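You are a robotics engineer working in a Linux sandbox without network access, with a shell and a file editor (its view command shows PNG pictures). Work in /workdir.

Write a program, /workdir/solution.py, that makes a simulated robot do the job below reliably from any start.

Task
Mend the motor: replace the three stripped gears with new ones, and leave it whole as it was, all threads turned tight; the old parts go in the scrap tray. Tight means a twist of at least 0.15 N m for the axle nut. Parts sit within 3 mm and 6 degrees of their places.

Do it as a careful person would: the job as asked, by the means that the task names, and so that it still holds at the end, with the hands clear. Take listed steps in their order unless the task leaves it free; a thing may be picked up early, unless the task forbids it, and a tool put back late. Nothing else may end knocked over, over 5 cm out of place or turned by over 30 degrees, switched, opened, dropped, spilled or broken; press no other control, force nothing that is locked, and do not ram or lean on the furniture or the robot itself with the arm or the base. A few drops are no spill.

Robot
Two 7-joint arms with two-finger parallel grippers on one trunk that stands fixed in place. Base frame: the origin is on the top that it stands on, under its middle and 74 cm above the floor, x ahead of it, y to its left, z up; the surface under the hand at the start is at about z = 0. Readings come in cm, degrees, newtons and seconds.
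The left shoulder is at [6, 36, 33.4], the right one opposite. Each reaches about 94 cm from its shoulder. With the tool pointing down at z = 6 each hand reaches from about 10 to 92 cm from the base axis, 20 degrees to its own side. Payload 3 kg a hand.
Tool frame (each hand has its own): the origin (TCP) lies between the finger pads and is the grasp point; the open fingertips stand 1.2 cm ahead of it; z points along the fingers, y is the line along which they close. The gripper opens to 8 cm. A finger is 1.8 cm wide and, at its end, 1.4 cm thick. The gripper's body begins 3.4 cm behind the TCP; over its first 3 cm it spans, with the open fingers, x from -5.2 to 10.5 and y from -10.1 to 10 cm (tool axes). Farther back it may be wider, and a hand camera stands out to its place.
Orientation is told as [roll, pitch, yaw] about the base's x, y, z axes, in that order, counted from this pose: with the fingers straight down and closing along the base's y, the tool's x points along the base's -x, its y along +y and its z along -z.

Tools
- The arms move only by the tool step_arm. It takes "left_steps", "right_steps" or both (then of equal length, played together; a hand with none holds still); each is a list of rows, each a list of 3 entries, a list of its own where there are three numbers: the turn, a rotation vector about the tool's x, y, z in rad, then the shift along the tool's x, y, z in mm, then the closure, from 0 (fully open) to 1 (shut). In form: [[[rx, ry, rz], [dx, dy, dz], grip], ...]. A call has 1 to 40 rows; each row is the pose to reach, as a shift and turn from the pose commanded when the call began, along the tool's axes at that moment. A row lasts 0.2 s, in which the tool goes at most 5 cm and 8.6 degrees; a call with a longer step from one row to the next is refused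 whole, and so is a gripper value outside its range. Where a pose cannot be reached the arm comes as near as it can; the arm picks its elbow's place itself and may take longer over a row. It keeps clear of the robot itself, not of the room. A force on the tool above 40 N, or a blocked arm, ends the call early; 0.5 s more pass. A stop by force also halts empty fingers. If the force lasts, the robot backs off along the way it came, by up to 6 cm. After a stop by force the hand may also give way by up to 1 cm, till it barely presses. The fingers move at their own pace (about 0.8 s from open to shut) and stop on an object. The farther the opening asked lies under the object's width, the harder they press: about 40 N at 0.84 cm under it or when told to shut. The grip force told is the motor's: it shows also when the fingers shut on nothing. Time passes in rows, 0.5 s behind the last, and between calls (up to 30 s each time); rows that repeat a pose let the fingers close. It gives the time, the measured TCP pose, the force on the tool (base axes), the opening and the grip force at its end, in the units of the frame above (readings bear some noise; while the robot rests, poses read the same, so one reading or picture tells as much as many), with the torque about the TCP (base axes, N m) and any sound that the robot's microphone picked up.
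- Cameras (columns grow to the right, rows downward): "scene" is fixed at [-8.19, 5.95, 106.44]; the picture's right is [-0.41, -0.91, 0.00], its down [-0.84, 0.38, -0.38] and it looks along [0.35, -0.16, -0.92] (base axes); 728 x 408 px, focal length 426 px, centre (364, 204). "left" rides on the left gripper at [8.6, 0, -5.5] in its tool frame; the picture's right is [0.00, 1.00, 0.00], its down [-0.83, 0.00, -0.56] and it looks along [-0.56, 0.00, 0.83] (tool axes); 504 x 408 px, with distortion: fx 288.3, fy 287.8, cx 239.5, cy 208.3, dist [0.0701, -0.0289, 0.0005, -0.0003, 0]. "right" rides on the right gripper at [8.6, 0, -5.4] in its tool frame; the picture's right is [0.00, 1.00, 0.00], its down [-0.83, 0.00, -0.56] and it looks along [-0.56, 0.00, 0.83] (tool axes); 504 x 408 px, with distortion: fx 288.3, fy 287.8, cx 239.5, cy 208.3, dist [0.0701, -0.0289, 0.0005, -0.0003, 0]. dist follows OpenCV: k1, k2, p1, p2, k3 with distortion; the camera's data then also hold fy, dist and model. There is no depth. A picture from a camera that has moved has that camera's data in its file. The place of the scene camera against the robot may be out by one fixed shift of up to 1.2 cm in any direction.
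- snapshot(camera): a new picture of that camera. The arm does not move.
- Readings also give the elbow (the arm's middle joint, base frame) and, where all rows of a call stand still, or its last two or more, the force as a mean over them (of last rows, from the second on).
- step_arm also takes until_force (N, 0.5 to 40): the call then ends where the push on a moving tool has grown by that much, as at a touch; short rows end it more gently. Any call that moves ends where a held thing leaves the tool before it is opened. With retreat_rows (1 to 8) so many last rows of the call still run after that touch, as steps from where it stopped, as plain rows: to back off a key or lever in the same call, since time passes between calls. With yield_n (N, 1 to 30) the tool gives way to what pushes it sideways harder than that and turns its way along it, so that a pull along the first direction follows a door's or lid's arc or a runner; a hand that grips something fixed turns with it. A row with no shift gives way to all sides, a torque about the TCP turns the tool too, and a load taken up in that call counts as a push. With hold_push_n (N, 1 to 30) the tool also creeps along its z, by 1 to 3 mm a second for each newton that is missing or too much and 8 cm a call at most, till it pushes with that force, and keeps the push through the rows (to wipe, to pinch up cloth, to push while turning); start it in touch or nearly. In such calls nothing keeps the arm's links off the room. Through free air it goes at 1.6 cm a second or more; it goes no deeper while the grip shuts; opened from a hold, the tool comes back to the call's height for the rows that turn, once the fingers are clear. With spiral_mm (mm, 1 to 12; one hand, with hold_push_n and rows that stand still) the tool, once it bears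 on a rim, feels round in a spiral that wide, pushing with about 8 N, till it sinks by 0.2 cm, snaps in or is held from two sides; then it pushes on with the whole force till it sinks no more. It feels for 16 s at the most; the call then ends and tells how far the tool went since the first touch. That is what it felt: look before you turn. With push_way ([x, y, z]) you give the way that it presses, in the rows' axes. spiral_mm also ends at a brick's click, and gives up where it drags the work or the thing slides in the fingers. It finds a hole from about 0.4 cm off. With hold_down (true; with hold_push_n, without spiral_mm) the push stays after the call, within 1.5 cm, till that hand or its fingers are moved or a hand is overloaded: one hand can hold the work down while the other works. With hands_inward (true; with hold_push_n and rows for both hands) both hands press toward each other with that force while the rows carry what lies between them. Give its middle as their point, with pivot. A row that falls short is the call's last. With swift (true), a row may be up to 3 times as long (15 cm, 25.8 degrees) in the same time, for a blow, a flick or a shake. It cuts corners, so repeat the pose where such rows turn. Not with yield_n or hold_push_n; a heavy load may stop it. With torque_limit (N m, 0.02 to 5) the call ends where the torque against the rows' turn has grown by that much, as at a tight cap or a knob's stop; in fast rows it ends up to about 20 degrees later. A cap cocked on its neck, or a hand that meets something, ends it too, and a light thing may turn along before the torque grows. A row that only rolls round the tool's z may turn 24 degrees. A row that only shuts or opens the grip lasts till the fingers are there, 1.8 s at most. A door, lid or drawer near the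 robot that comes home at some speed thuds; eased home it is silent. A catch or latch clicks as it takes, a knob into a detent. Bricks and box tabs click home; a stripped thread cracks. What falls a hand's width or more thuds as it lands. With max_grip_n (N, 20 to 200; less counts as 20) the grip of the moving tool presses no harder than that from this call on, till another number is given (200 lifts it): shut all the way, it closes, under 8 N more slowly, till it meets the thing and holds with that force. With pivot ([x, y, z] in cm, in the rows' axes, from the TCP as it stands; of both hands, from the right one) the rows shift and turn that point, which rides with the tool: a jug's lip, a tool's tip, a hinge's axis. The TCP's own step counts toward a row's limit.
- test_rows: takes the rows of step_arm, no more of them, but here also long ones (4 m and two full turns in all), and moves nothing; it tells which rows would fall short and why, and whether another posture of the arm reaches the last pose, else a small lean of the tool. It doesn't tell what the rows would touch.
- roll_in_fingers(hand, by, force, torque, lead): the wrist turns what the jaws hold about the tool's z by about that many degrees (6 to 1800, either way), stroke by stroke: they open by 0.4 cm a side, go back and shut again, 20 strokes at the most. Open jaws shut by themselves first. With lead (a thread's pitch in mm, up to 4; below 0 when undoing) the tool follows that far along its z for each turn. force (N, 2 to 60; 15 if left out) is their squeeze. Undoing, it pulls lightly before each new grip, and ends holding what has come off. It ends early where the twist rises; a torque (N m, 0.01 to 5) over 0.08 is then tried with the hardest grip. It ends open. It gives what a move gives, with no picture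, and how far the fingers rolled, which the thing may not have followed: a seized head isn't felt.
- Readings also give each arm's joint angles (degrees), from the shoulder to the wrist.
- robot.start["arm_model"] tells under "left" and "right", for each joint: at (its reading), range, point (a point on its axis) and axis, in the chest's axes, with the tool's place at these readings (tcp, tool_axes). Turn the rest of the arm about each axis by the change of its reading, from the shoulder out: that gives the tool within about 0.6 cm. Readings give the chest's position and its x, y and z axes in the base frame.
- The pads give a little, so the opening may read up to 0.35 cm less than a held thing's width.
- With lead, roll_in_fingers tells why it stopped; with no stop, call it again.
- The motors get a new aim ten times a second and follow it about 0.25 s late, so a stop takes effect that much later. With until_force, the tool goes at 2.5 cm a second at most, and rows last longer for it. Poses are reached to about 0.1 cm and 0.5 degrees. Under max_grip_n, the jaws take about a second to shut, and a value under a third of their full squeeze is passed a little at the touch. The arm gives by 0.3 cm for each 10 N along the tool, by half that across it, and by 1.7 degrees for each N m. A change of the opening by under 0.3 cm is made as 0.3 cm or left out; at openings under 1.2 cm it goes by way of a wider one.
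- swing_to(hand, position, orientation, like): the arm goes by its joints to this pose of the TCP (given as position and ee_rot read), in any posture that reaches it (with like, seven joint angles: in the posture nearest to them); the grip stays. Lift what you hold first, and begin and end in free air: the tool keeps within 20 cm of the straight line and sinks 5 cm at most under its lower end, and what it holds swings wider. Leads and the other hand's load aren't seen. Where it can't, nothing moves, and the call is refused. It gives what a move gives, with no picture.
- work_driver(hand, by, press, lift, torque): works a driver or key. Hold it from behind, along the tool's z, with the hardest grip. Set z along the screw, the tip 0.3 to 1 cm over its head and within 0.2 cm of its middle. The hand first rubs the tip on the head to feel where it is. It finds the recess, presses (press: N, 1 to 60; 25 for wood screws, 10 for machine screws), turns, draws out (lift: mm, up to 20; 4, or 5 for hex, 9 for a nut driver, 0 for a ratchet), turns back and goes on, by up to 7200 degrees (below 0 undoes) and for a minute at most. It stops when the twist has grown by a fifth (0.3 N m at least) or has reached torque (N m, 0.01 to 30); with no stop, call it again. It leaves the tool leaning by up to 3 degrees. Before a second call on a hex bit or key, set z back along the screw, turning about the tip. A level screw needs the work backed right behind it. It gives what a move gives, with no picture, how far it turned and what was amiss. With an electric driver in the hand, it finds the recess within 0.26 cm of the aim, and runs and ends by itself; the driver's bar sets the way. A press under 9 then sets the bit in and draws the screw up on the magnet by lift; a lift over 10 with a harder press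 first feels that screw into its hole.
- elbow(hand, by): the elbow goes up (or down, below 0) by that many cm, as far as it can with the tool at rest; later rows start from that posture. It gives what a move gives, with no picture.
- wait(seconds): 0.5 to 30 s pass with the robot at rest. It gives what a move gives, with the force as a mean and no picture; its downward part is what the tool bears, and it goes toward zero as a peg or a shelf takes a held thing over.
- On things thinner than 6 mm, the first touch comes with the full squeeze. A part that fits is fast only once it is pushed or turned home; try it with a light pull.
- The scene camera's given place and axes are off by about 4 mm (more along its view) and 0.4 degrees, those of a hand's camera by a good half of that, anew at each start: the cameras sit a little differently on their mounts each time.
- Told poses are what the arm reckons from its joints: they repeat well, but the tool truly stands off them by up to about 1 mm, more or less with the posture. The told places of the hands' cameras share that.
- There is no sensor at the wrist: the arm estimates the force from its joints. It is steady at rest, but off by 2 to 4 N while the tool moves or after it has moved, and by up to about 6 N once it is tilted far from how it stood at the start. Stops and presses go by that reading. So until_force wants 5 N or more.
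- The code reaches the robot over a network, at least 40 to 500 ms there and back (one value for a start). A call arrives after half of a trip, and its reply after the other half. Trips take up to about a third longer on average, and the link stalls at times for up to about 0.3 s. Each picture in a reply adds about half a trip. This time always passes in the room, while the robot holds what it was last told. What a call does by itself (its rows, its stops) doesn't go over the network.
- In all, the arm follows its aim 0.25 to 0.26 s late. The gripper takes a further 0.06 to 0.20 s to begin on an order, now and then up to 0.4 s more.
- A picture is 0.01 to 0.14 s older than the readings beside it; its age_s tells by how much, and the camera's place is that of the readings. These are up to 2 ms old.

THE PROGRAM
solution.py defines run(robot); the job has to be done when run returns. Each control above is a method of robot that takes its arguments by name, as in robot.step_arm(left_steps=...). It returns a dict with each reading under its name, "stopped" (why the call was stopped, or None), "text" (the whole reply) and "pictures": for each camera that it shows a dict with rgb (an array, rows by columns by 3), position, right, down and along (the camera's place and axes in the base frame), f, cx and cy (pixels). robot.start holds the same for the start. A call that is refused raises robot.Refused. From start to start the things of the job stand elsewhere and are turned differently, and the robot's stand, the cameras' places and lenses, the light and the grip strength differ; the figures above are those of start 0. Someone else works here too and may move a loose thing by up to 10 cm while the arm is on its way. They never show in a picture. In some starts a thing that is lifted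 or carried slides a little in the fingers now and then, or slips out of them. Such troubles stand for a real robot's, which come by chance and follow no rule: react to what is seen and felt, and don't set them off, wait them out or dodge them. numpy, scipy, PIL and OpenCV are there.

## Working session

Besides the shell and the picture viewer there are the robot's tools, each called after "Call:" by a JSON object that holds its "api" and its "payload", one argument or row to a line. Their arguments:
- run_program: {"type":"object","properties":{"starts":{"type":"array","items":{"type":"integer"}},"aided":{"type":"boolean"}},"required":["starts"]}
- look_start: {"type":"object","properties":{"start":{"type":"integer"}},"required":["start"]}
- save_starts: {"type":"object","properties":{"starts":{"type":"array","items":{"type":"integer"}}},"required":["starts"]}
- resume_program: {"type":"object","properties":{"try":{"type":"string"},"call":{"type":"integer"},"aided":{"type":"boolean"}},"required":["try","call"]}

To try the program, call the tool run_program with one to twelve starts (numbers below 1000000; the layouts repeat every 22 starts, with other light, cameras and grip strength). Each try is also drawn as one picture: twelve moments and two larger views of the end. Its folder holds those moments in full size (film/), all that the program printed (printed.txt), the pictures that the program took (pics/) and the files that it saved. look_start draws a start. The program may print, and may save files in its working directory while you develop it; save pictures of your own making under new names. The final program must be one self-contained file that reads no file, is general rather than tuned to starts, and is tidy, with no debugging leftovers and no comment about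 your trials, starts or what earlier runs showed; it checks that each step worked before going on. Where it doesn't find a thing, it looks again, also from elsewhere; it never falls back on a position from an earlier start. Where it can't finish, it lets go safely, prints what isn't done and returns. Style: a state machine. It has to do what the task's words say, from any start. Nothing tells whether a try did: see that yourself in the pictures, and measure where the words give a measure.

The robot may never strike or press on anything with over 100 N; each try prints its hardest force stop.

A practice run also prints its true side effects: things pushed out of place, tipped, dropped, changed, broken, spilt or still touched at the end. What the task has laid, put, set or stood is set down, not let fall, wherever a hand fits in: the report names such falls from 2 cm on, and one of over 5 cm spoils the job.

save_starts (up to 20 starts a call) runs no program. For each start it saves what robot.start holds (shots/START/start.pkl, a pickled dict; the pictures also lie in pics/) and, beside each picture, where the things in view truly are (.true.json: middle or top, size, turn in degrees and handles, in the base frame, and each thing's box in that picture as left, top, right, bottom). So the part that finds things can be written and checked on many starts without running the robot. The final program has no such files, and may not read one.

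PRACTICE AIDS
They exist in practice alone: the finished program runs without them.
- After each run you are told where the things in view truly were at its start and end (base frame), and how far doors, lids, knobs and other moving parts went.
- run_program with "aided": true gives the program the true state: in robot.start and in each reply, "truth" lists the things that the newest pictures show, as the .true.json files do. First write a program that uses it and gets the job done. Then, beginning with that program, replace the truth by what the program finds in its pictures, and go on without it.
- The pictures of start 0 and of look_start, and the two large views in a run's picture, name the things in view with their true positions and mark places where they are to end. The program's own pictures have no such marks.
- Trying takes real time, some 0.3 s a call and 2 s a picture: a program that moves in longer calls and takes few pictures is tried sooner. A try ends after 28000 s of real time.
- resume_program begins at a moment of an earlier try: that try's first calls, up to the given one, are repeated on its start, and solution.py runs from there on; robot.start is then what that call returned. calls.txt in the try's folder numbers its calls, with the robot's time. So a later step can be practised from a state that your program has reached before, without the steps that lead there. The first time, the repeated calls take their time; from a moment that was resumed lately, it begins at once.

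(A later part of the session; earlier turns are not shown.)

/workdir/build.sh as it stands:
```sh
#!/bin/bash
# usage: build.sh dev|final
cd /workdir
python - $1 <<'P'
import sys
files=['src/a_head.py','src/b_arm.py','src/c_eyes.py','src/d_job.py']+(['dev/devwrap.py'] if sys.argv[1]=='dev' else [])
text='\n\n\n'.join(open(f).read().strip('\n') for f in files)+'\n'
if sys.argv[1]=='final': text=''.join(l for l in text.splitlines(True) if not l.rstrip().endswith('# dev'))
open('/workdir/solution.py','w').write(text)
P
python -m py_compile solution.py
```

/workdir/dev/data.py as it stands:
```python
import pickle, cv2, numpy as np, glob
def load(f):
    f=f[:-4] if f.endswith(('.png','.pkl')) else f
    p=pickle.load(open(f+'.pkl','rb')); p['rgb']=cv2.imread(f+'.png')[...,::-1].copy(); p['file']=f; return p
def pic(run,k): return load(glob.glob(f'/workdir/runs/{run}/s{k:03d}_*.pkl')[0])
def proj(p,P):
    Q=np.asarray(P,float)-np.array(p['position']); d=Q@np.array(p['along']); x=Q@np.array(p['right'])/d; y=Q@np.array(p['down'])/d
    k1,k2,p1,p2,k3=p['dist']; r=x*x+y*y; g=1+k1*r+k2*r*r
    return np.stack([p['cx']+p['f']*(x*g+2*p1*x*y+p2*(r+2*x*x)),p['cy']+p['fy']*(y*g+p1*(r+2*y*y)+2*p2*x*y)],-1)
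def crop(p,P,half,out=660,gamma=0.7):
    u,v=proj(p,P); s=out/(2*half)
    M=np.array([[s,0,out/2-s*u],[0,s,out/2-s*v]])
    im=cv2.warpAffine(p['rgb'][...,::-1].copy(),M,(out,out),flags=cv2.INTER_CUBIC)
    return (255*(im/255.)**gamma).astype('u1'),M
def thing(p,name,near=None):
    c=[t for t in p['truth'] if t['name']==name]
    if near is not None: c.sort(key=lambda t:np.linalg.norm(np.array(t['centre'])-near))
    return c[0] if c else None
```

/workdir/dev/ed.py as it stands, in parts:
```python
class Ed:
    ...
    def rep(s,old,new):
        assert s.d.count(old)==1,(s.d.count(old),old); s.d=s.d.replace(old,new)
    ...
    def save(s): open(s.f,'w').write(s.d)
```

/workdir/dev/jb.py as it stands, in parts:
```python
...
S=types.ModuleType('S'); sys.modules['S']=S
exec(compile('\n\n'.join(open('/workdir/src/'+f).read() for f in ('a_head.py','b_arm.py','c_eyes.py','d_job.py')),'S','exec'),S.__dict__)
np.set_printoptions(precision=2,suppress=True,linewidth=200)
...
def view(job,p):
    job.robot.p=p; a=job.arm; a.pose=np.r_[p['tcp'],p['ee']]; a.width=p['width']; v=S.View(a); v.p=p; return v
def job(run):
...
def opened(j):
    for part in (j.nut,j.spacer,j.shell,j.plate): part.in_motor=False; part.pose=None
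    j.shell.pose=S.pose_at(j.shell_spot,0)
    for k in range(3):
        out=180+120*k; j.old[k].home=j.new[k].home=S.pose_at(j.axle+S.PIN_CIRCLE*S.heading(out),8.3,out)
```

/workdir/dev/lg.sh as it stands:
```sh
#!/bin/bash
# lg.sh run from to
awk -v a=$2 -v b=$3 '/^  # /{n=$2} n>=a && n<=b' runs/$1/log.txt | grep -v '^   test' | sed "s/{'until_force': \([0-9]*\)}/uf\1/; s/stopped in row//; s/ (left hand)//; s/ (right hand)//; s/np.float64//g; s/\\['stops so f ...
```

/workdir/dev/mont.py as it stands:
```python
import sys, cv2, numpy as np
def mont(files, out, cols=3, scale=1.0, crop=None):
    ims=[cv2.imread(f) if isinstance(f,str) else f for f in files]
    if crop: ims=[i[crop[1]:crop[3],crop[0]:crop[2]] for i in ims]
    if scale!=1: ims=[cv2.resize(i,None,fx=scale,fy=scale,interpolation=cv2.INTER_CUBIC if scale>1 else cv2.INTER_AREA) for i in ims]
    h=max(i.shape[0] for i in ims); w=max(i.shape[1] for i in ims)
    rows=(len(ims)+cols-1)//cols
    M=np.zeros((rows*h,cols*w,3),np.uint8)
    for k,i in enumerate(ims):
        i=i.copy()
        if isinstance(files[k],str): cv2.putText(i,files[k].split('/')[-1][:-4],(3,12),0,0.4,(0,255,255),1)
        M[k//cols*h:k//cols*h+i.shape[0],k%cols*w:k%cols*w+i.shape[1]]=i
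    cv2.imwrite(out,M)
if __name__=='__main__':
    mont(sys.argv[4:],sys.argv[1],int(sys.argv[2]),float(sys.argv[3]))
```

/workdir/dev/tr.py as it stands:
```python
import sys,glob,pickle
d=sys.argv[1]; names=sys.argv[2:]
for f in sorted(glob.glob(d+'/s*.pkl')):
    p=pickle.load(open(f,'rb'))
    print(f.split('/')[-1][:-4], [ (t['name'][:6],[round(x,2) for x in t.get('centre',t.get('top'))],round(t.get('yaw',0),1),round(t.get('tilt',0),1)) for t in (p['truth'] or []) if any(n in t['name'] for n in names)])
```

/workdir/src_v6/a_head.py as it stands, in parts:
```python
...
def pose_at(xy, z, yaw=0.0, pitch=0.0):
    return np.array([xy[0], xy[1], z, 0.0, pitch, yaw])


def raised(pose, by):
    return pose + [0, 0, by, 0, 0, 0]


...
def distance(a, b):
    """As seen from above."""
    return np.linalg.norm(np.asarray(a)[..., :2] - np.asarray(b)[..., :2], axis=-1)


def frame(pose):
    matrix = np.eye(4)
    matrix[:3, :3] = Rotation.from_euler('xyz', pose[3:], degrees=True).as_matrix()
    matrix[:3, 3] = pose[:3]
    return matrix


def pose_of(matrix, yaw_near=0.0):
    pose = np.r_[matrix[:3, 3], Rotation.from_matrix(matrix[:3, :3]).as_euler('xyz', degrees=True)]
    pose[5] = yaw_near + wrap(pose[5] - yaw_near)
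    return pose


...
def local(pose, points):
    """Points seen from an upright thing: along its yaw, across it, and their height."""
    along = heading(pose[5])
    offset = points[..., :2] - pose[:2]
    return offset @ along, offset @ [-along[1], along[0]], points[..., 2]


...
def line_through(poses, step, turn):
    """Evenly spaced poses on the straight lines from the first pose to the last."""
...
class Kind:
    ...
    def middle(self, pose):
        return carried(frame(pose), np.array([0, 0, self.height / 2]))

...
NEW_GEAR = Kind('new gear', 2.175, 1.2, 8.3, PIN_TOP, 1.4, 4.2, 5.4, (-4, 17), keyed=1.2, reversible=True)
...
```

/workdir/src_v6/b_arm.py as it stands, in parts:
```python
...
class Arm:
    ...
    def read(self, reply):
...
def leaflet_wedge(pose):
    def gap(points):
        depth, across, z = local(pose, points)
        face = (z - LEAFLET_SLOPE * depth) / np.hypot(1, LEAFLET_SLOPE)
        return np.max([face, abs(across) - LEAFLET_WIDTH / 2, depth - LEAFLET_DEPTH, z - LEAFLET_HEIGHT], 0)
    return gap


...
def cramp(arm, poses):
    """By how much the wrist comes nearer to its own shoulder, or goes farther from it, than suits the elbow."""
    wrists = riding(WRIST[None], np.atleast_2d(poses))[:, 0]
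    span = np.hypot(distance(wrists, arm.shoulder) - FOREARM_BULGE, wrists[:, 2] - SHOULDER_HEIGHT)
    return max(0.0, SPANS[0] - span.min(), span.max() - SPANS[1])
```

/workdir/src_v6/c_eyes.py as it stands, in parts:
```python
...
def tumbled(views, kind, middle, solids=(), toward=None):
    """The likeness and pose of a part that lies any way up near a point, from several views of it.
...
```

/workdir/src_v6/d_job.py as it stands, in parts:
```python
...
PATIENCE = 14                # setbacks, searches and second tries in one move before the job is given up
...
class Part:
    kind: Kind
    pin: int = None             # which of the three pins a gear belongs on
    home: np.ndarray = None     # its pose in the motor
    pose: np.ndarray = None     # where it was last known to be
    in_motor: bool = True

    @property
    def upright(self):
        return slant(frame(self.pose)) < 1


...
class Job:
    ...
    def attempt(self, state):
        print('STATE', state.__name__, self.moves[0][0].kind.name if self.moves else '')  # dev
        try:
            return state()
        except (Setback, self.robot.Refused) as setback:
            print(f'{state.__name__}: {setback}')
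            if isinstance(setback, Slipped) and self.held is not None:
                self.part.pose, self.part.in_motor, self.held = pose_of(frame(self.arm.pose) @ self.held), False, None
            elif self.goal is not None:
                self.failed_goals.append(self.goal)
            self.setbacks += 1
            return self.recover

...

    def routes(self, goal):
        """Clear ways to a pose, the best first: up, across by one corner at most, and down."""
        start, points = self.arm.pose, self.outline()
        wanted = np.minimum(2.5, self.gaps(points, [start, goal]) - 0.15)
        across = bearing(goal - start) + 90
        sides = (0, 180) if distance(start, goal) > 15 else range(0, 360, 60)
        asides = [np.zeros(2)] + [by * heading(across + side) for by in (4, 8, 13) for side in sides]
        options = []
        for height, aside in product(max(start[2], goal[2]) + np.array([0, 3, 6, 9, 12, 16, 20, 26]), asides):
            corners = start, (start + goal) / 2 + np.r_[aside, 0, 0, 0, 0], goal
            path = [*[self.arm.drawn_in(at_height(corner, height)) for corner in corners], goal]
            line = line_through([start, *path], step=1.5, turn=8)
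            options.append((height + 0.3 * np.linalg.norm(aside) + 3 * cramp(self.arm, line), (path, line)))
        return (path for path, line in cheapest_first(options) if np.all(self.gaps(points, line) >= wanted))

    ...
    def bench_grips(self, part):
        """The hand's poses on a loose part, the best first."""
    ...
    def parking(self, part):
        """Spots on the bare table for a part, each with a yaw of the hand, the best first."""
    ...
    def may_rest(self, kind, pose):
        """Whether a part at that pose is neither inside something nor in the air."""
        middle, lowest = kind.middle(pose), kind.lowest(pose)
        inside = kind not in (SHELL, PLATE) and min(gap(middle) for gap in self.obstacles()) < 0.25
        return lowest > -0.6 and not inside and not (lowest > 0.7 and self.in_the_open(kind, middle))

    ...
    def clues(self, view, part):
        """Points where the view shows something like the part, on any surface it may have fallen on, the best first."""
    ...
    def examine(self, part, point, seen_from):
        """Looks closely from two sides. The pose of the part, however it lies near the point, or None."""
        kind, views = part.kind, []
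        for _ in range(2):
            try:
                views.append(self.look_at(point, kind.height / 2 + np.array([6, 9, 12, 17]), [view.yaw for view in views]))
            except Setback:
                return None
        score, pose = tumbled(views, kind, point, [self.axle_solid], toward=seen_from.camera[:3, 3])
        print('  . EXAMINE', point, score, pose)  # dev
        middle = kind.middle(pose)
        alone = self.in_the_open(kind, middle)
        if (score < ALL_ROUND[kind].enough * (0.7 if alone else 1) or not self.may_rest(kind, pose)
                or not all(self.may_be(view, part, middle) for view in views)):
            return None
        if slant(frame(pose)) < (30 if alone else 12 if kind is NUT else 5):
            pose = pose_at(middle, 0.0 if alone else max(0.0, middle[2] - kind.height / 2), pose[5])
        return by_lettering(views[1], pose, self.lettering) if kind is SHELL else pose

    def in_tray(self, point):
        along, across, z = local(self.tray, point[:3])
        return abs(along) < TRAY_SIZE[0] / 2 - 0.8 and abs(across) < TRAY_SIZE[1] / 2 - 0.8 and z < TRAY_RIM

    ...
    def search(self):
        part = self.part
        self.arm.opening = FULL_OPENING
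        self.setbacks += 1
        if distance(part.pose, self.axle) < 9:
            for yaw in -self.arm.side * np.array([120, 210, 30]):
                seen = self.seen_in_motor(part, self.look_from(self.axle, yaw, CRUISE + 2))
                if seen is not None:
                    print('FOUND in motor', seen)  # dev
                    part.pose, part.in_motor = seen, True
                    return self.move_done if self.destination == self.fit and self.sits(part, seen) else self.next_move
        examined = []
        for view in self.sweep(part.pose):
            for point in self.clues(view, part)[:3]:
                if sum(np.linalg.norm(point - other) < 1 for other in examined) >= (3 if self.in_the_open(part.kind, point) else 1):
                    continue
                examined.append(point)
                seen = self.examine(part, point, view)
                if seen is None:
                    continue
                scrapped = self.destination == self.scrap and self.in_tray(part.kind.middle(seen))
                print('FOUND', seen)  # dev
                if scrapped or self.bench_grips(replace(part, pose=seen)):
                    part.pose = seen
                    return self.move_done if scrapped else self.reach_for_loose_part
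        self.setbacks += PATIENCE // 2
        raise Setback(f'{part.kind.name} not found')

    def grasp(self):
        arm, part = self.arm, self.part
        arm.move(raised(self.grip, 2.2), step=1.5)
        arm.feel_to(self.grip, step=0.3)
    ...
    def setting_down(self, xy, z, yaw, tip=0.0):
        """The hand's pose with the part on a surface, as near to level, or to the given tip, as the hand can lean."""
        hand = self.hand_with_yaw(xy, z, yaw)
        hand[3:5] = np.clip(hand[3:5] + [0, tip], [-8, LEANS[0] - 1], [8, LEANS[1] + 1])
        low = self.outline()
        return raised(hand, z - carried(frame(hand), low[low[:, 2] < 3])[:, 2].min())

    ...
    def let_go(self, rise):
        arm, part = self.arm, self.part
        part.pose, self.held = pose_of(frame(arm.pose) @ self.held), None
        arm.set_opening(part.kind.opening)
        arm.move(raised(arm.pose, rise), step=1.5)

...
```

```bash
cd /workdir && python dev/tr.py runs/035_start220 shell | sed -n 14,30p; python dev/tr.py runs/035_start223 shell | sed -n 14,22p;  python dev/tr.py runs/035_start227 shell leaflet| grep -A5 recover_hub; ls runs/035_start231 | grep -A6 'recover_new.*png' | head
```

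```text
s013_carry_axle [('hub sh', [15.0, -8.0, 9.0], -90.0, 0)]
s014_set_aside_axle [('hub sh', [15.0, -8.0, 9.0], -90.0, 0)]
s015_set_aside_axle [('hub sh', [15.0, -8.0, 9.0], -90.0, 0)]
s016_carry_spacer [('hub sh', [15.0, -8.0, 9.0], -90.0, 0)]
s017_set_aside_spacer [('hub sh', [15.0, -8.0, 9.0], -90.0, 0)]
s018_set_aside_spacer [('hub sh', [15.0, -8.0, 9.0], -90.0, 0)]
s019_carry_hub [('hub sh', [15.1, -8.0, 21.5], -90.0, 0)]
s020_recover_hub [('hub sh', [55.4, 20.0, 4.1], 131.0, 177)]
s021_search_hub [('hub sh', [55.2, 19.8, 4.0], 131.0, 180)]
s022_search_hub [('hub sh', [55.2, 19.8, 4.0], 131.0, 180)]
s023_search_hub [('hub sh', [55.2, 19.8, 4.0], 131.0, 180)]
s024_search_hub [('hub sh', [55.2, 19.8, 4.0], 131.0, 180)]
s025_search_hub [('hub sh', [55.2, 19.8, 4.0], 131.0, 180)]
s026_search_hub [('hub sh', [55.2, 19.8, 4.0], 131.0, 180)]
s027_search_hub [('hub sh', [55.2, 19.8, 4.0], 131.0, 180)]
s028_search_hub [('hub sh', [55.2, 19.8, 4.0], 131.0, 180)]
s029_recover_hub [('hub sh', [55.2, 19.8, 4.0], 131.0, 180)]
s013_carry_hub [('hub sh', [15.0, 2.1, 21.4], -90.0, 0)]
s014_recover_hub [('hub sh', [37.0, 5.0, 4.1], 76.0, 175)]
s015_search_hub [('hub sh', [37.3, 4.8, 4.0], 43.0, 180)]
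s016_search_hub [('hub sh', [37.3, 4.8, 4.0], 43.0, 180)]
s017_search_hub [('hub sh', [37.3, 4.8, 4.0], 43.0, 180)]
s018_search_hub [('hub sh', [37.3, 4.8, 4.0], 43.0, 180)]
s019_search_hub [('hub sh', [37.3, 4.8, 4.0], 43.0, 180)]
s020_search_hub [('hub sh', [37.3, 4.8, 4.0], 43.0, 180)]
s021_search_hub [('hub sh', [37.3, 4.8, 4.0], 43.0, 180)]
s065_recover_hub [('hub sh', [31.8, 19.0, 5.2], -37.0, 12), ('hub mo', [48.6, -8.9, 13.3], -104.0, 0)]
s066_search_hub [('hub sh', [31.8, 19.0, 5.2], -37.0, 12), ('hub mo', [48.6, -8.9, 13.3], -104.0, 0)]
s067_search_hub [('hub sh', [31.8, 19.0, 5.2], -37.0, 12), ('hub mo', [48.6, -8.9, 13.3], -104.0, 0)]
s068_search_hub [('hub sh', [31.8, 19.0, 5.2], -37.0, 12), ('hub mo', [48.6, -8.9, 13.3], -104.0, 0)]
s069_search_hub [('hub sh', [31.8, 19.0, 5.2], -37.0, 12), ('hub mo', [48.6, -8.9, 13.3], -104.0, 0)]
s070_search_hub [('hub sh', [31.8, 19.0, 5.2], -37.0, 12), ('hub mo', [48.6, -8.9, 13.3], -104.0, 0)]
s046_recover_new.png
s047_search_new.pkl
s047_search_new.png
s048_search_new.pkl
s048_search_new.png
s049_search_new.pkl
s049_search_new.png
--
s170_recover_new.png
s171_search_new.pkl
```

```bash
cd /workdir && python - <<'P'
import glob,re
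n=0; seen={}
for f in sorted(glob.glob('runs/*/log.txt')):
    L=open(f).read().split('\n'); st=''; lifts=0
    run=f.split('/')[1]
    full=any('mended' in l for l in L)
    for i,l in enumerate(L):
        if l.startswith('STATE'): 
            st=l[6:]
            if st.startswith('lift'): lifts+=1
        if 'the part has left the fingers' in l and not l.startswith('  #') and not any('CHAOS' in x for x in L[i-3:i]):
            prev=[x for x in L[:i] if x.startswith('  # ')][-1]
            print(run, 'done' if full else 'FAIL', 'lift#',lifts, st, re.findall(r'\[[^]]*\]',prev)[:1])
    seen.setdefault(run.split('start')[1],0)
print(len(seen), len(glob.glob('runs/*/log.txt')))
P
```

```text
023_start101 FAIL lift# 2 set_aside spacer ['[54.02,32.1,13.85]']
024_start132 FAIL lift# 9 lift new gear ['[24.86,-28.09,8.61]']
025_start145 done lift# 14 grasp axle nut ['[53.92,31.87,1.46]']
025_start146 done lift# 3 lift hub shell ['[14.98,-8.04,15.22]']
027_start157 done lift# 10 fit new gear ['[20.02,-23.29,19.09]']
027_start157 done lift# 14 lift hub shell ['[37.93,33.9,10.4]']
027_start159 done lift# 10 grasp retaining plate ['[54.11,44.22,1.85]']
028_start166 done lift# 6 lift stripped gear ['[16.77,-0.84,12.1]']
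028_start171 FAIL lift# 14 fit axle nut ['[49.95,32.17,19.05]']
028_start171 FAIL lift# 14 grasp axle nut ['[20.91,-16.79,5.48]']
028_start184 done lift# 10 grasp retaining plate ['[54.11,58.01,1.88]']
031_start191 done lift# 4 set_aside spacer ['[51.94,49.97,4.72]']
031_start195 done lift# 1 set_aside axle nut ['[33.71,11.01,20.23]']
031_start195 done lift# 3 set_aside spacer ['[61.45,30.06,15.95]']
032_start190 done lift# 6 set_aside spacer ['[41.36,25.01,18.88]']
032_start190 done lift# 7 set_aside spacer ['[56.14,40.04,4.75]']
032_start192 done lift# 1 lift axle nut ['[14.94,-8.01,19.17]']
032_start192 done lift# 5 set_aside spacer ['[39.33,21.23,18.85]']
032_start194 FAIL lift# 3 grasp spacer ['[29.95,12.6,3.59]']
032_start195 FAIL lift# 1 set_aside axle nut ['[23.83,2.93,20.39]']
032_start197 FAIL lift# 4 grasp spacer ['[29.78,5.24,3.12]']
033_start190 FAIL lift# 1 set_aside axle nut ['[25.15,3.83,26.29]']
033_start191 FAIL lift# 9 lift new gear ['[23.48,-22.04,6.24]']
033_start191 FAIL lift# 13 grasp spacer ['[51.92,50.01,1.35]']
033_start195 done lift# 14 lift axle nut ['[26.02,-0.01,4.33]']
033_start210 done lift# 13 grasp spacer ['[61.95,42.0,1.39]']
034_start157 done lift# 4 set_aside retaining plate ['[58.05,50.1,7.86]']
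034_start157 done lift# 9 lift new gear ['[21.2,-15.19,8.68]']
034_start157 done lift# 10 lift new gear ['[20.65,-16.28,6.48]']
034_start190 done lift# 13 fit spacer ['[47.98,32.78,19.02]']
035_start220 FAIL lift# 4 grasp hub shell ['[56.13,19.88,9.46]']
035_start224 FAIL lift# 2 set_aside axle nut ['[49.52,31.18,26.36]']
035_start226 done lift# 17 lift retaining plate ['[56.15,44.19,4.57]']
73 106
```

```bash
cd /workdir && dev/lg.sh 035_start220 108 119 120; dev/lg.sh 035_start223 79 89 120;  dev/lg.sh 035_start227 370 380 120; grep SURVEY runs/035_start2*/log.txt | sed 's/.*start//; s/\/log.txt:  . SURVEY//' | awk -F'[][]' '{print $1,$2,"| tray",$6,"| leaf",$8,"| spot",$10}' | cut -c1-200
```

```text
  # 108 382.4 r575   [14.92,-7.97,15.12] [-0.1,0.0,-120.1] [1.6,-0.9,0.4] 4.62 [48.3,2.5,29.9,147.2,-2.2,30.7,-40.0]  
  # 109 384.7 r577  uf7 [15.0,-8.05,12.94] [-0.1,0.0,-120.1] [1.2,-1.0,0.2] 4.62 [48.5,6.5,28.9,147.2,-6.6,27.3,-37.0]  
  # 111 386.6 r582   [15.03,-8.0,12.91] [0.2,0.2,-120.1] [-0.9,0.2,-1.3] 3.39 [48.7,6.5,28.7,147.2,-7.5,27.3,-36.2]  
STATE lift hub shell
  # 112 388.3 r587   [15.02,-7.98,15.37] [0.2,0.2,-120.0] [-0.1,-0.5,-7.0] 3.39 [48.2,2.1,30.0,147.2,-2.7,31.1,-39.6]  
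  # 113 390.5 r591   [15.05,-7.96,25.34] [0.2,0.2,-120.1] [-0.9,-0.5,-6.4] 3.39 [49.4,-12.2,29.0,143.2,7.5,47.7,-47.2]  
STATE carry hub shell
   pic s019_carry_hub (call 114)
  . HELD [  0.04  -0.06  -7.91  -0.02   0.3  130.22] [  0.05  -0.01  -7.9   -0.02   0.3  129.89]
STATE set_aside hub shell
  # 115 392.6 r594 elbow {'by': 15} [15.06,-7.97,25.33] [0.3,0.2,-120.0] [-0.8,-0.3,-6.7] 3.39 [49.4,-12.1,29.0,143.2,7.
CHAOS drop
  # 118 398.3 r600   [34.43,16.66,28.19] [-0.1,-0.1,-76.7] [0.8,-0.8,-0.4] 0.0 [27.6,-33.6,6.7,158.6,4.7,54.9,-46.2] STO
set_aside: the part has left the fingers
STATE recover hub shell
   pic s020_recover_hub (call 119)
  # 79 290.0 r467  uf7 [15.01,2.0,12.85] [0.1,0.2,-120.0] [-0.3,1.6,0.8] 4.61 [55.2,-8.1,21.9,164.9,7.4,22.9,-49.9]  
  # 81 291.8 r469   [15.01,2.0,12.86] [0.1,0.1,-120.0] [-0.1,1.6,0.8] 3.39 [55.2,-8.2,21.9,164.9,7.4,22.9,-49.9]  
STATE lift hub shell
  # 82 293.4 r472   [14.98,2.04,15.45] [0.1,0.1,-120.0] [1.2,-0.8,-5.7] 3.39 [56.6,-13.8,21.0,164.6,10.0,28.7,-51.7]  
  # 83 295.4 r474   [15.01,2.11,25.34] [0.0,0.2,-120.0] [1.2,0.0,-6.8] 3.39 [58.4,-30.2,17.8,159.8,11.4,49.8,-53.5]  
STATE carry hub shell
   pic s013_carry_hub (call 84)
  . HELD [  0.03  -0.03  -7.86  -0.     0.19 130.09] [  0.    -0.01  -7.86  -0.02   0.18 130.07]
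STATE set_aside hub shell
  # 85 297.4 r478 elbow {'by': 15} [15.01,2.09,25.32] [0.1,0.1,-120.0] [1.2,0.2,-6.8] 3.39 [58.4,-30.1,17.8,159.8,11.4,4
CHAOS drop
  # 88 302.2 r483   [26.46,23.41,31.16] [0.0,0.0,-76.3] [1.3,2.3,-1.0] 0.0 [32.1,-61.6,-0.5,169.3,-0.5,72.3,-44.2] STOP 
set_aside: the part has left the fingers
STATE recover hub shell
   pic s014_recover_hub (call 89)
  # 370 893.6 r1119   [50.08,31.96,10.1] [-0.3,0.2,-34.9] [1.0,-0.7,0.4] 4.83 [5.0,9.5,0.3,148.1,0.3,22.8,-29.9]  
  # 371 896.1 r1122  uf7 [50.08,31.99,7.9] [0.0,0.0,-35.3] [1.6,0.9,0.5] 4.83 [5.0,13.2,0.2,147.9,-0.2,18.8,-29.9]  
  # 373 897.9 r1124   [50.06,31.98,7.91] [0.0,0.0,-35.3] [0.5,0.2,1.5] 3.39 [5.0,13.2,0.2,148.0,-0.2,18.8,-29.9]  
STATE lift hub shell
  # 374 899.8 r1127   [50.09,32.07,10.44] [0.0,0.0,-35.3] [3.9,-2.3,-6.6] 3.39 [4.9,8.8,0.2,148.4,-0.1,22.8,-30.1]  
  # 375 901.1 r1129   [50.04,31.99,12.91] [0.0,0.0,-35.3] [1.2,-0.9,-5.6] 3.39 [4.9,4.7,0.3,148.6,-0.1,26.7,-30.0]  
STATE carry hub shell
   pic s064_carry_hub (call 376)
  . HELD [  0.01   0.01  -7.89  -0.02  -0.03 160.18] [ -0.02   0.04  -7.89  -0.01  -0.01 160.19]
STATE fit hub shell
CHAOS drop
  # 379 909.2 r1144   [29.38,14.66,28.55] [0.1,0.1,-92.9] [1.8,-0.8,-1.0] 0.0 [31.8,-40.6,10.9,162.3,8.2,58.0,-57.2] STO
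fit: the part has left the fingers
STATE recover hub shell
   pic s065_recover_hub (call 380)
220  14.99 -7.99  5.    0.01  0.02 10.12 | tray  23.55  16.73  -0.     0.    -0.01 -74.65 | leaf 34.64 -7.56  0.    0.01 -0.07 -0.11 | spot 42. 26.
221  15.   -8.    5.    0.   -0.    9.98 | tray 21.75 12.44 -0.   -0.01  0.02 86.75 | leaf 34.46 -7.87  0.   -0.   -0.06  0.63 | spot 42. 26.
222  15.02 -7.97  5.    0.01 -0.01 10.04 | tray  22.21  15.08  -0.     0.01  -0.02 -81.23 | leaf 34.42 -6.49  0.    0.   -0.07 -3.77 | spot 48. 30.
223  14.99  2.    5.    0.01  0.05 10.09 | tray 19.98 26.74 -0.   -0.01  0.   81.46 | leaf 34.74  0.47  0.   -0.04 -0.05 14.01 | spot 38. 34.
224  14.95  1.94  5.    0.01  0.06 10.14 | tray 24.52 22.41 -0.   -0.01  0.01 79.61 | leaf 34.16  2.18 -0.   -0.   -0.02  0.38 | spot 48. 40.
225  15.02 -7.99  5.   -0.01 -0.05 10.1  | tray  23.35  16.5    0.    -0.01   0.01 -87.79 | leaf 35.6  -7.8   0.   -0.01 -0.05  5.43 | spot 42. 26.
226  15.02 -8.08  5.   -0.03 -0.07  9.82 | tray 20.59 17.28 -0.   -0.01 -0.   72.15 | leaf 35.1  -8.61  0.   -0.01 -0.08 -0.22 | spot 42. 26.
227  14.98 -8.05  5.    0.01  0.03 10.15 | tray 18.04 17.41 -0.   -0.01  0.   64.97 | leaf 34.28 -5.96 -0.    0.01 -0.02 -0.54 | spot 48. 30.
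228  15.01  2.02  5.    0.04 -0.01 10.27 | tray 24.53 27.18 -0.   -0.    0.   78.33 | leaf 35.86  5.61  0.    0.01 -0.05 -1.43 | spot 48. 42.
229  15.03 -7.96  5.    0.01 -0.04 10.04 | tray 22.36 15.56 -0.   -0.01 -0.01 82.17 | leaf 33.52 -6.94  0.   -0.   -0.08  1.48 | spot 42. 26.
230  15.05 12.07  5.   -0.03 -0.01 10.08 | tray  25.4   33.07  -0.     0.    -0.02 -91.95 | leaf 33.6  12.07 -0.    0.   -0.03 -0.22 | spot  40. -20.
231  15.    1.96  5.    0.   -0.    9.98 | tray 26.21 26.87  0.   -0.   -0.   88.61 | leaf 35.75  1.17  0.   -0.01 -0.05  4.89 | spot 48. 40.
```

```bash
cd /workdir && python dev/mont.py v/a.png 3 1 runs/035_start231/s046_*.png runs/035_start231/s047_*.png runs/035_start231/s048_*.png runs/035_start228/s028_*.png runs/035_start228/s030_*.png runs/035_start223/s015_*.png; python dev/tr.py runs/035_start231 planet | sed -n '46,49p'
```

```text
s045_fit_new [('planet', [11.9, 1.9, 18.3], -167.0, 1), ('planet', [23.5, -21.4, 2.9], -58.0, 0), ('planet', [23.6, -28.9, 2.9], -27.0, 0)]
s046_recover_new [('planet', [11.6, 1.2, 10.5], -179.0, 73), ('planet', [23.5, -21.4, 2.9], -58.0, 0), ('planet', [23.6, -28.9, 2.9], -27.0, 0)]
s047_search_new [('planet', [11.7, 0.8, 10.5], 177.0, 90), ('planet', [23.5, -21.4, 2.9], -58.0, 0), ('planet', [23.6, -28.9, 2.9], -27.0, 0)]
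s048_search_new [('planet', [11.7, 0.8, 10.5], 177.0, 90), ('planet', [23.5, -21.4, 2.9], -58.0, 0), ('planet', [23.6, -28.9, 2.9], -27.0, 0)]
```

View /workdir/v/a.png

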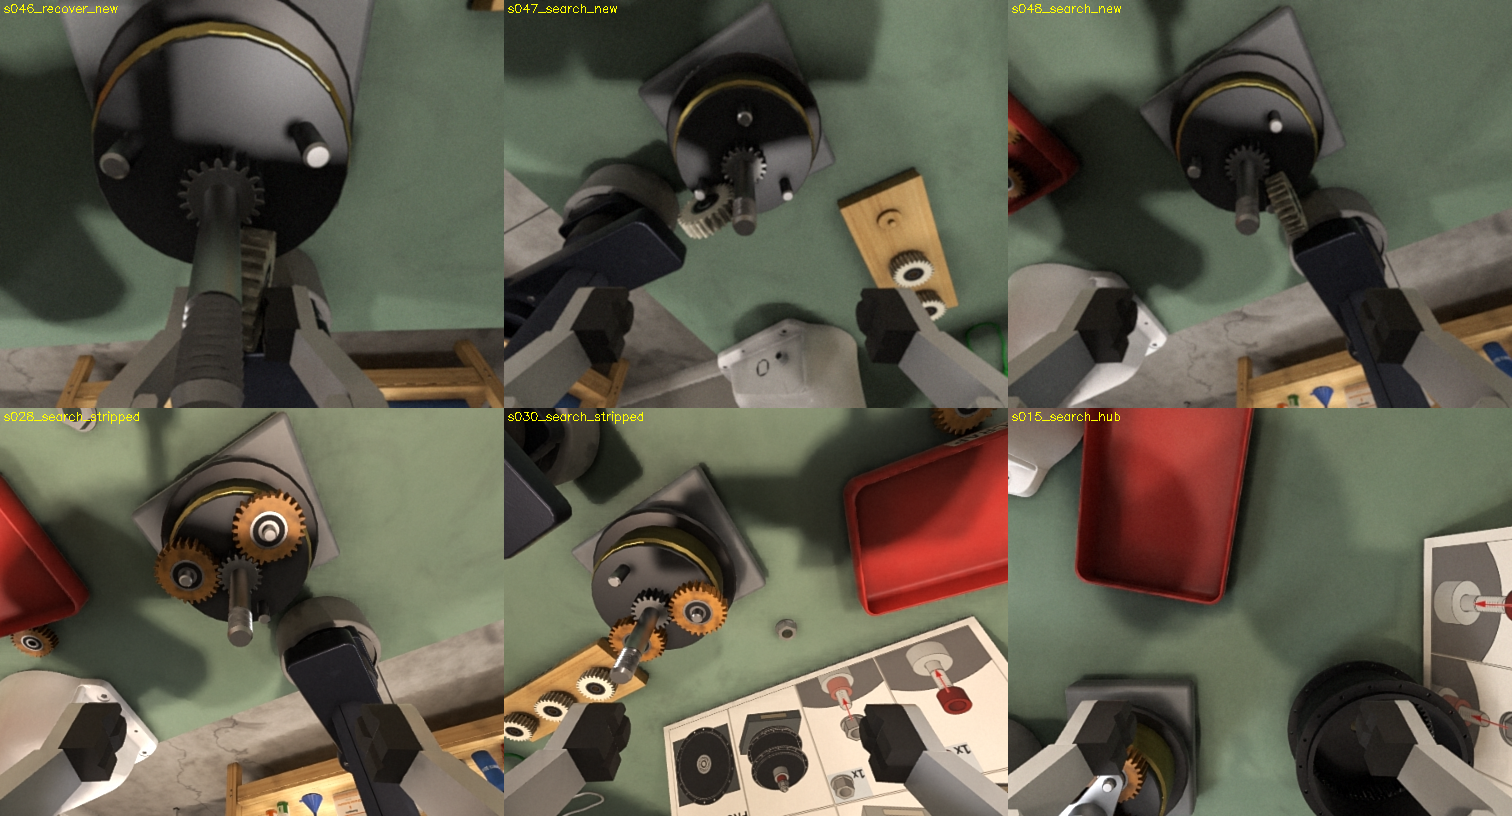

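```bash
cd /workdir && cat > dev/t24.py <<'P'
from jb import *
j=job('035_start224')
for part,x in zip(j.new,j.pegs): part.pose=S.pose_at(x,2.3)
solid=S.leaflet_wedge
def hollow(pose):
    w=solid(pose)
    def gap(points):
        depth,across,z=S.local(pose,points)
        behind=(S.LEAFLET_SLOPE*depth-z)/np.hypot(1,S.LEAFLET_SLOPE)
        return np.maximum(w(points),np.min([behind-3.5,z-0.5,abs(across)-14.5],0))
    return gap
for name,fn in (('solid',solid),('hollow',hollow)):
    S.leaflet_wedge=fn
    for part in (j.nut,j.spacer):
        print(name,part.kind.name)
        for d in (1.3,2,2.7,3.5,4.5,6):
            print(d,[len(j.bench_grips(S.replace(part,pose=S.pose_at([x,23.2+d],0,17*x)))) for x in range(34,58,3)])
        j.moves.pop(0)
    j.moves=[(j.nut,0),(j.spacer,0)]+j.moves
P
cd dev && time python t24.py
```

```text
solid axle nut
1.3 [0, 0, 0, 0, 0, 0, 0, 0]
2 [0, 0, 0, 0, 0, 0, 0, 0]
2.7 [0, 0, 0, 0, 0, 0, 0, 0]
3.5 [2, 3, 0, 0, 0, 0, 0, 1]
4.5 [4, 8, 4, 2, 1, 0, 0, 2]
6 [3, 14, 13, 6, 4, 7, 5, 5]
solid spacer
1.3 [0, 0, 0, 0, 0, 0, 0, 0]
2 [0, 0, 0, 0, 0, 0, 0, 0]
2.7 [0, 0, 0, 0, 0, 0, 0, 0]
3.5 [0, 3, 0, 0, 0, 0, 0, 1]
4.5 [4, 8, 5, 3, 2, 0, 0, 3]
6 [6, 16, 13, 7, 7, 7, 6, 6]
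hollow axle nut
1.3 [0, 0, 0, 0, 0, 0, 0, 2]
2 [0, 0, 0, 0, 0, 0, 2, 3]
2.7 [0, 0, 0, 0, 0, 0, 2, 4]
3.5 [2, 4, 0, 0, 0, 1, 5, 6]
4.5 [4, 8, 5, 4, 1, 2, 6, 7]
6 [3, 14, 13, 7, 4, 10, 9, 9]
hollow spacer
1.3 [0, 0, 0, 0, 0, 0, 0, 2]
2 [0, 0, 0, 0, 0, 0, 3, 3]
2.7 [0, 0, 0, 0, 0, 0, 3, 5]
3.5 [0, 4, 0, 0, 0, 1, 6, 7]
4.5 [4, 10, 8, 5, 2, 2, 8, 9]
6 [6, 16, 13, 9, 8, 10, 10, 10]
real	0m16.382s
user	0m16.057s
sys	0m0.424s
```

```bash
cd /workdir && dev/lg.sh 035_start231 260 276 150; cat > dev/t25.py <<'P'
from jb import *
j=job('035_start231'); opened(j)
for part,x in zip(j.new,j.pegs): part.pose=S.pose_at(x,2.3)
for g in j.old: g.in_motor=False
j.moves=j.moves[7:]
vs=[view(j,load(f'/workdir/runs/035_start231/s04{k}_search_new.pkl')) for k in (7,8,9)]
j.arm.opening=8
print([j.clues(v,j.part) for v in vs])
for pair in ((0,1),(1,2),(0,2),(0,1,2)):
    t=time.time(); sc,pose=S.tumbled([vs[k] for k in pair],S.NEW_GEAR,np.array([11.9,1.9,8.9]),[j.axle_solid],toward=np.array([11.9,1.9,30]))
    print(pair,sc,pose,S.NEW_GEAR.middle(pose),j.may_rest(S.NEW_GEAR,pose),time.time()-t)
print(np.array(j.bench_grips(S.replace(j.part,pose=pose))))
P
cd dev && time python t25.py
```

```text
  # 262 568.1 r839   [11.87,1.93,18.96] [0.1,0.3,177.0] [-0.2,-1.0,1.3] 4.22 [83.1,-20.8,-3.3,164.8,-2.5,35.9,-100.9]  
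   pic s045_fit_new (call 263)
  . HELD [  0.13  -0.03  -1.35  -0.38   0.14 109.49] [  0.14  -0.01  -1.35  -0.38   0.15 109.51]
  # 264 570.2 r843   [11.72,2.06,12.85] [0.0,0.3,177.1] [-1.9,-0.2,2.3] 4.22 [83.1,-8.8,-3.0,166.3,-2.0,22.3,-100.9]  
CHAOS drop
  # 266 573.0 r846   [11.83,1.51,12.43] [0.9,0.4,177.1] [-3.2,-6.6,6.2] 1.48 [83.2,-7.2,-3.1,166.0,-1.7,20.3,-101.2] STOP CHAOS the held thing left th
fit: the part has left the fingers
STATE recover new gear
   pic s046_recover_new (call 267)
  # 268 575.3 r848   [11.82,1.51,12.46] [0.7,0.5,177.1] [-2.1,-1.3,2.0] 5.43 [83.1,-7.2,-3.0,165.9,-1.9,20.6,-101.1]  
  # 270 577.5 r850   [11.78,1.77,18.87] [0.2,0.4,177.0] [-1.6,-0.3,0.0] 5.43 [82.5,-20.4,-2.3,164.7,-2.0,35.4,-101.0]  
STATE search new gear
  # 272 580.7 r852   [14.97,1.94,21.15] [0.2,0.4,-119.5] [-2.5,0.0,2.4] 8.0 [68.6,-23.1,7.4,162.5,3.9,40.7,-47.0]  
   pic s047_search_new (call 273)
  # 275 585.0 r859   [14.99,1.98,21.24] [0.3,0.1,149.6] [-1.2,-1.2,2.8] 8.0 [85.0,-23.7,-11.0,162.7,-6.5,40.5,-130.5]  
   pic s048_search_new (call 276)
[[array([ 20.66, -10.81,   2.1 ]), array([ 25.55, -11.9 ,   2.1 ]), array([ 20.66, -16.25,   2.1 ]), array([ 9.51, -7.85,  0.6 ]), array([ 25.55, -16.25,   2.1 ]), array([14.41, -6.22,  0.6 ]), array([-1.36, -8.39,  0.6 ]), array([ 26.2 , -30.28,   2.1 ]), array([ 26.15, -23.81,   2.1 ]), array([ 20.71, -20.55,   2.1 ])], [], [array([ 25.55, -10.81,   2.1 ]), array([ 20.66, -10.81,   2.1 ]), array([24.74, -3.5 ,  0.6 ]), array([ 5.71, -6.76,  0.6 ]), array([ 20.66, -15.16,   2.1 ]), array([ 20.76, -30.28,   2.1 ]), array([22.56,  1.94,  0.6 ]), array([ 20.71, -21.09,   2.1 ])]]
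(0, 1) 0.08378389020171162 [ 10.94   0.09  10.81  87.11  -3.65 173.05] [11.01  0.68 10.84] True 3.7287206649780273
(1, 2) 0.15007208251473145 [ 12.17  -0.01  10.44  85.32  -6.46 176.14] [12.22  0.59 10.49] True 3.8657851219177246
(0, 2) 0.11935443972009457 [ 11.28   2.01   7.31  87.01 -12.81  37.6 ] [11.64  1.53  7.34] False 4.974873065948486
(0, 1, 2) 0.06026416998132666 [ 11.07   0.07  10.96  87.55 -11.61 172.63] [11.15  0.66 10.98] True 5.519551038742065
[]
real	0m29.321s
user	0m28.754s
sys	0m0.868s
```

```bash
cd /workdir && python - <<'P'
import sys; sys.path.insert(0,'dev')
from ed import Ed
e=Ed('d_job.py')
e.rep('''    def routes(self, goal):''','''    def exposure(self, line):
        """For how far along a line the held part, if it slipped, would fall on or against the leaflet."""
        if self.held is None:
            return 0.0
        track = np.array(line)[:, :3] * [1, 1, 0]
        near = 1 - leaflet_wedge(self.leaflet)(track[1:]) / (self.part.kind.radius + 6)
        return distance(track[1:], track[:-1]) @ np.clip(near, 0, 1)

    def routes(self, goal):''')
e.rep('''            options.append((height + 0.3 * np.linalg.norm(aside) + 3 * cramp(self.arm, line), (path, line)))''',
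'''            cost = height + 0.3 * np.linalg.norm(aside) + 3 * cramp(self.arm, line) + 0.6 * self.exposure(line)
            options.append((cost, (path, line)))''')
e.rep('np.array([6, 9, 12, 17])','np.array([6, 9, 12, 17, 23])')
e.rep('''    in_motor: bool = True

''','''    in_motor: bool = True
    fallen: bool = False        # whether it came to lie there by a slip

''')
e.rep('''                self.part.pose, self.part.in_motor, self.held = pose_of(frame(self.arm.pose) @ self.held), False, None
''','''                self.part.pose, self.held = pose_of(frame(self.arm.pose) @ self.held), None
                self.part.in_motor, self.part.fallen = False, True
''')
e.rep('''        part.pose, self.held = pose_of(frame(arm.pose) @ self.held), None
        arm.set_opening''','''        part.pose, part.fallen, self.held = pose_of(frame(arm.pose) @ self.held), False, None
        arm.set_opening''')
e.rep('''                scrapped = self.destination == self.scrap and self.in_tray(part.kind.middle(seen))
                print('FOUND', seen)  # dev
                if scrapped or self.bench_grips(replace(part, pose=seen)):
                    part.pose = seen
                    return self.move_done if scrapped else self.reach_for_loose_part
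''','''                print('FOUND', seen)  # dev
                within_reach = bool(self.bench_grips(replace(part, pose=seen)))
                scrapped = self.destination == self.scrap and self.in_tray(part.kind.middle(seen))
                if scrapped and not (part.fallen and within_reach and self.setbacks < PATIENCE // 2):
                    part.pose = seen
                    return self.move_done
                if within_reach:
                    part.pose = seen
                    return self.reach_for_loose_part
''')
e.save()
P
cat > dev/t26.py <<'P'
from jb import *
import itertools
for run in ('035_start224','035_start220','035_start223','035_start230','035_start228','035_start227'):
    j=job(run)
    for part,x in zip(j.new,j.pegs): part.pose=S.pose_at(x,2.3)
    print(run,j.axle,j.leaflet[[0,1,5]])
    for part in (j.nut,j.spacer,j.shell):
        k=part.kind; spot,yaw=j.parking(part)[0]; j.arm.opening=0; j.arm.width=k.width
        j.arm.pose=S.pose_at(j.axle,S.AXLE_TOP+1.5+k.grip_height+(1.5 if k is S.NUT else 0),-120*j.arm.side); j.held=S.frame(S.pose_at([0,0],-k.grip_height))
        goal=S.raised(j.setting_down(spot,0,yaw),6)
        for w in (0,1):
            ex=j.exposure
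            if not w: j.exposure=lambda line:0
            path=next(j.routes(goal))
            if not w: del j.exposure
            line=S.line_through([j.arm.pose,*path],1.5,8)
            print('  ',k.name,w,path[1][:3],path[-1][:2],'exposure %.1f cramp %.1f'%(j.exposure(line),S.cramp(j.arm,line)))
        part.pose=S.pose_at(spot,0); part.in_motor=False; j.moves.pop(0); j.held=None
P
cd dev && time python t26.py
```

```text
035_start224 [14.95  1.94] [34.16  2.18  0.38]
   axle nut 0 [27.48 16.97 20.45] [40. 32.] exposure 9.2 cramp 0.7
   axle nut 1 [27.48 16.97 20.45] [40. 32.] exposure 9.2 cramp 0.7
   spacer 0 [38.48 21.97 27.75] [62. 42.] exposure 18.6 cramp 0.0
   spacer 1 [33.29 28.06 24.75] [62. 42.] exposure 5.7 cramp 0.3
   hub shell 0 [28.45 23.59 28.3 ] [48. 40.] exposure 14.5 cramp 0.0
   hub shell 1 [28.45 23.59 28.3 ] [48. 40.] exposure 14.5 cramp 0.0
035_start220 [14.99 -7.99] [34.64 -7.56 -0.11]
   axle nut 0 [30.06 16.87 20.45] [56. 30.] exposure 3.8 cramp 0.0
   axle nut 1 [30.06 16.87 20.45] [56. 30.] exposure 3.8 cramp 0.0
   spacer 0 [32.49 14.   18.75] [50. 36.] exposure 7.3 cramp 0.0
   spacer 1 [29.37 16.5  18.75] [50. 36.] exposure 2.5 cramp 0.0
   hub shell 0 [28.5  9.  28.3] [42. 26.] exposure 16.3 cramp 0.0
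   hub shell 1 [22.23 13.98 28.3 ] [42. 26.] exposure 8.9 cramp 0.0
035_start223 [14.99  2.  ] [34.74  0.47 14.01]
   axle nut 0 [21.5  -5.   20.45] [ 28. -12.] exposure 0.0 cramp 0.0
   axle nut 1 [21.5  -5.   20.45] [ 28. -12.] exposure 0.0 cramp 0.0
   spacer 0 [32.49 23.   27.75] [50. 44.] exposure 12.8 cramp 0.0
   spacer 1 [29.42 25.56 27.75] [50. 44.] exposure 6.4 cramp 0.0
   hub shell 0 [23.25 20.34 31.3 ] [38. 34.] exposure 14.5 cramp 0.0
   hub shell 1 [23.25 20.34 31.3 ] [38. 34.] exposure 14.5 cramp 0.0
035_start230 [15.05 12.07] [33.6  12.07 -0.22]
   axle nut 0 [30.65 -9.75 20.45] [ 52. -26.] exposure 7.7 cramp 0.0
   axle nut 1 [ 27.78 -12.54  20.45] [ 52. -26.] exposure 2.6 cramp 0.0
   spacer 0 [ 31.22 -12.95  21.75] [ 58. -26.] exposure 5.2 cramp 0.0
   spacer 1 [ 27.9  -16.69  18.75] [ 58. -26.] exposure 0.6 cramp 0.7
   hub shell 0 [27.52 -3.96 28.3 ] [ 40. -20.] exposure 17.0 cramp 0.0
   hub shell 1 [ 17.26 -11.95  28.3 ] [ 40. -20.] exposure 7.1 cramp 0.0
035_start228 [15.01  2.02] [35.86  5.61 -1.43]
   axle nut 0 [21.5   5.01 20.45] [28.  8.] exposure 0.1 cramp 0.0
   axle nut 1 [21.5   5.01 20.45] [28.  8.] exposure 0.1 cramp 0.0
   spacer 0 [38.51 23.01 27.75] [62. 44.] exposure 19.0 cramp 0.0
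   spacer 1 [33.18 28.98 27.75] [62. 44.] exposure 6.1 cramp 0.0
   hub shell 0 [31.5  22.01 28.3 ] [48. 42.] exposure 18.7 cramp 0.0
   hub shell 1 [28.42 24.56 28.3 ] [48. 42.] exposure 14.0 cramp 0.0
035_start227 [14.98 -8.05] [34.28 -5.96 -0.54]
   axle nut 0 [26.49  7.97 20.45] [38. 24.] exposure 7.2 cramp 0.0
   axle nut 1 [23.24 10.31 20.45] [38. 24.] exposure 4.2 cramp 0.0
   spacer 0 [38.49 11.97 27.75] [62. 32.] exposure 20.8 cramp 0.0
   spacer 1 [30.06 21.87 21.75] [62. 32.] exposure 1.4 cramp 0.9
   hub shell 0 [29.48 14.61 28.3 ] [50. 32.] exposure 16.3 cramp 0.0
   hub shell 1 [26.47 17.24 28.3 ] [50. 32.] exposure 11.7 cramp 0.0
real	0m19.979s
user	0m18.360s
sys	0m1.818s
```

```bash
cd /workdir && sed -i 's/^_CHAOS = .*/_CHAOS = 0.0/' dev/devwrap.py && ./build.sh dev
```

```text
(no output)
```

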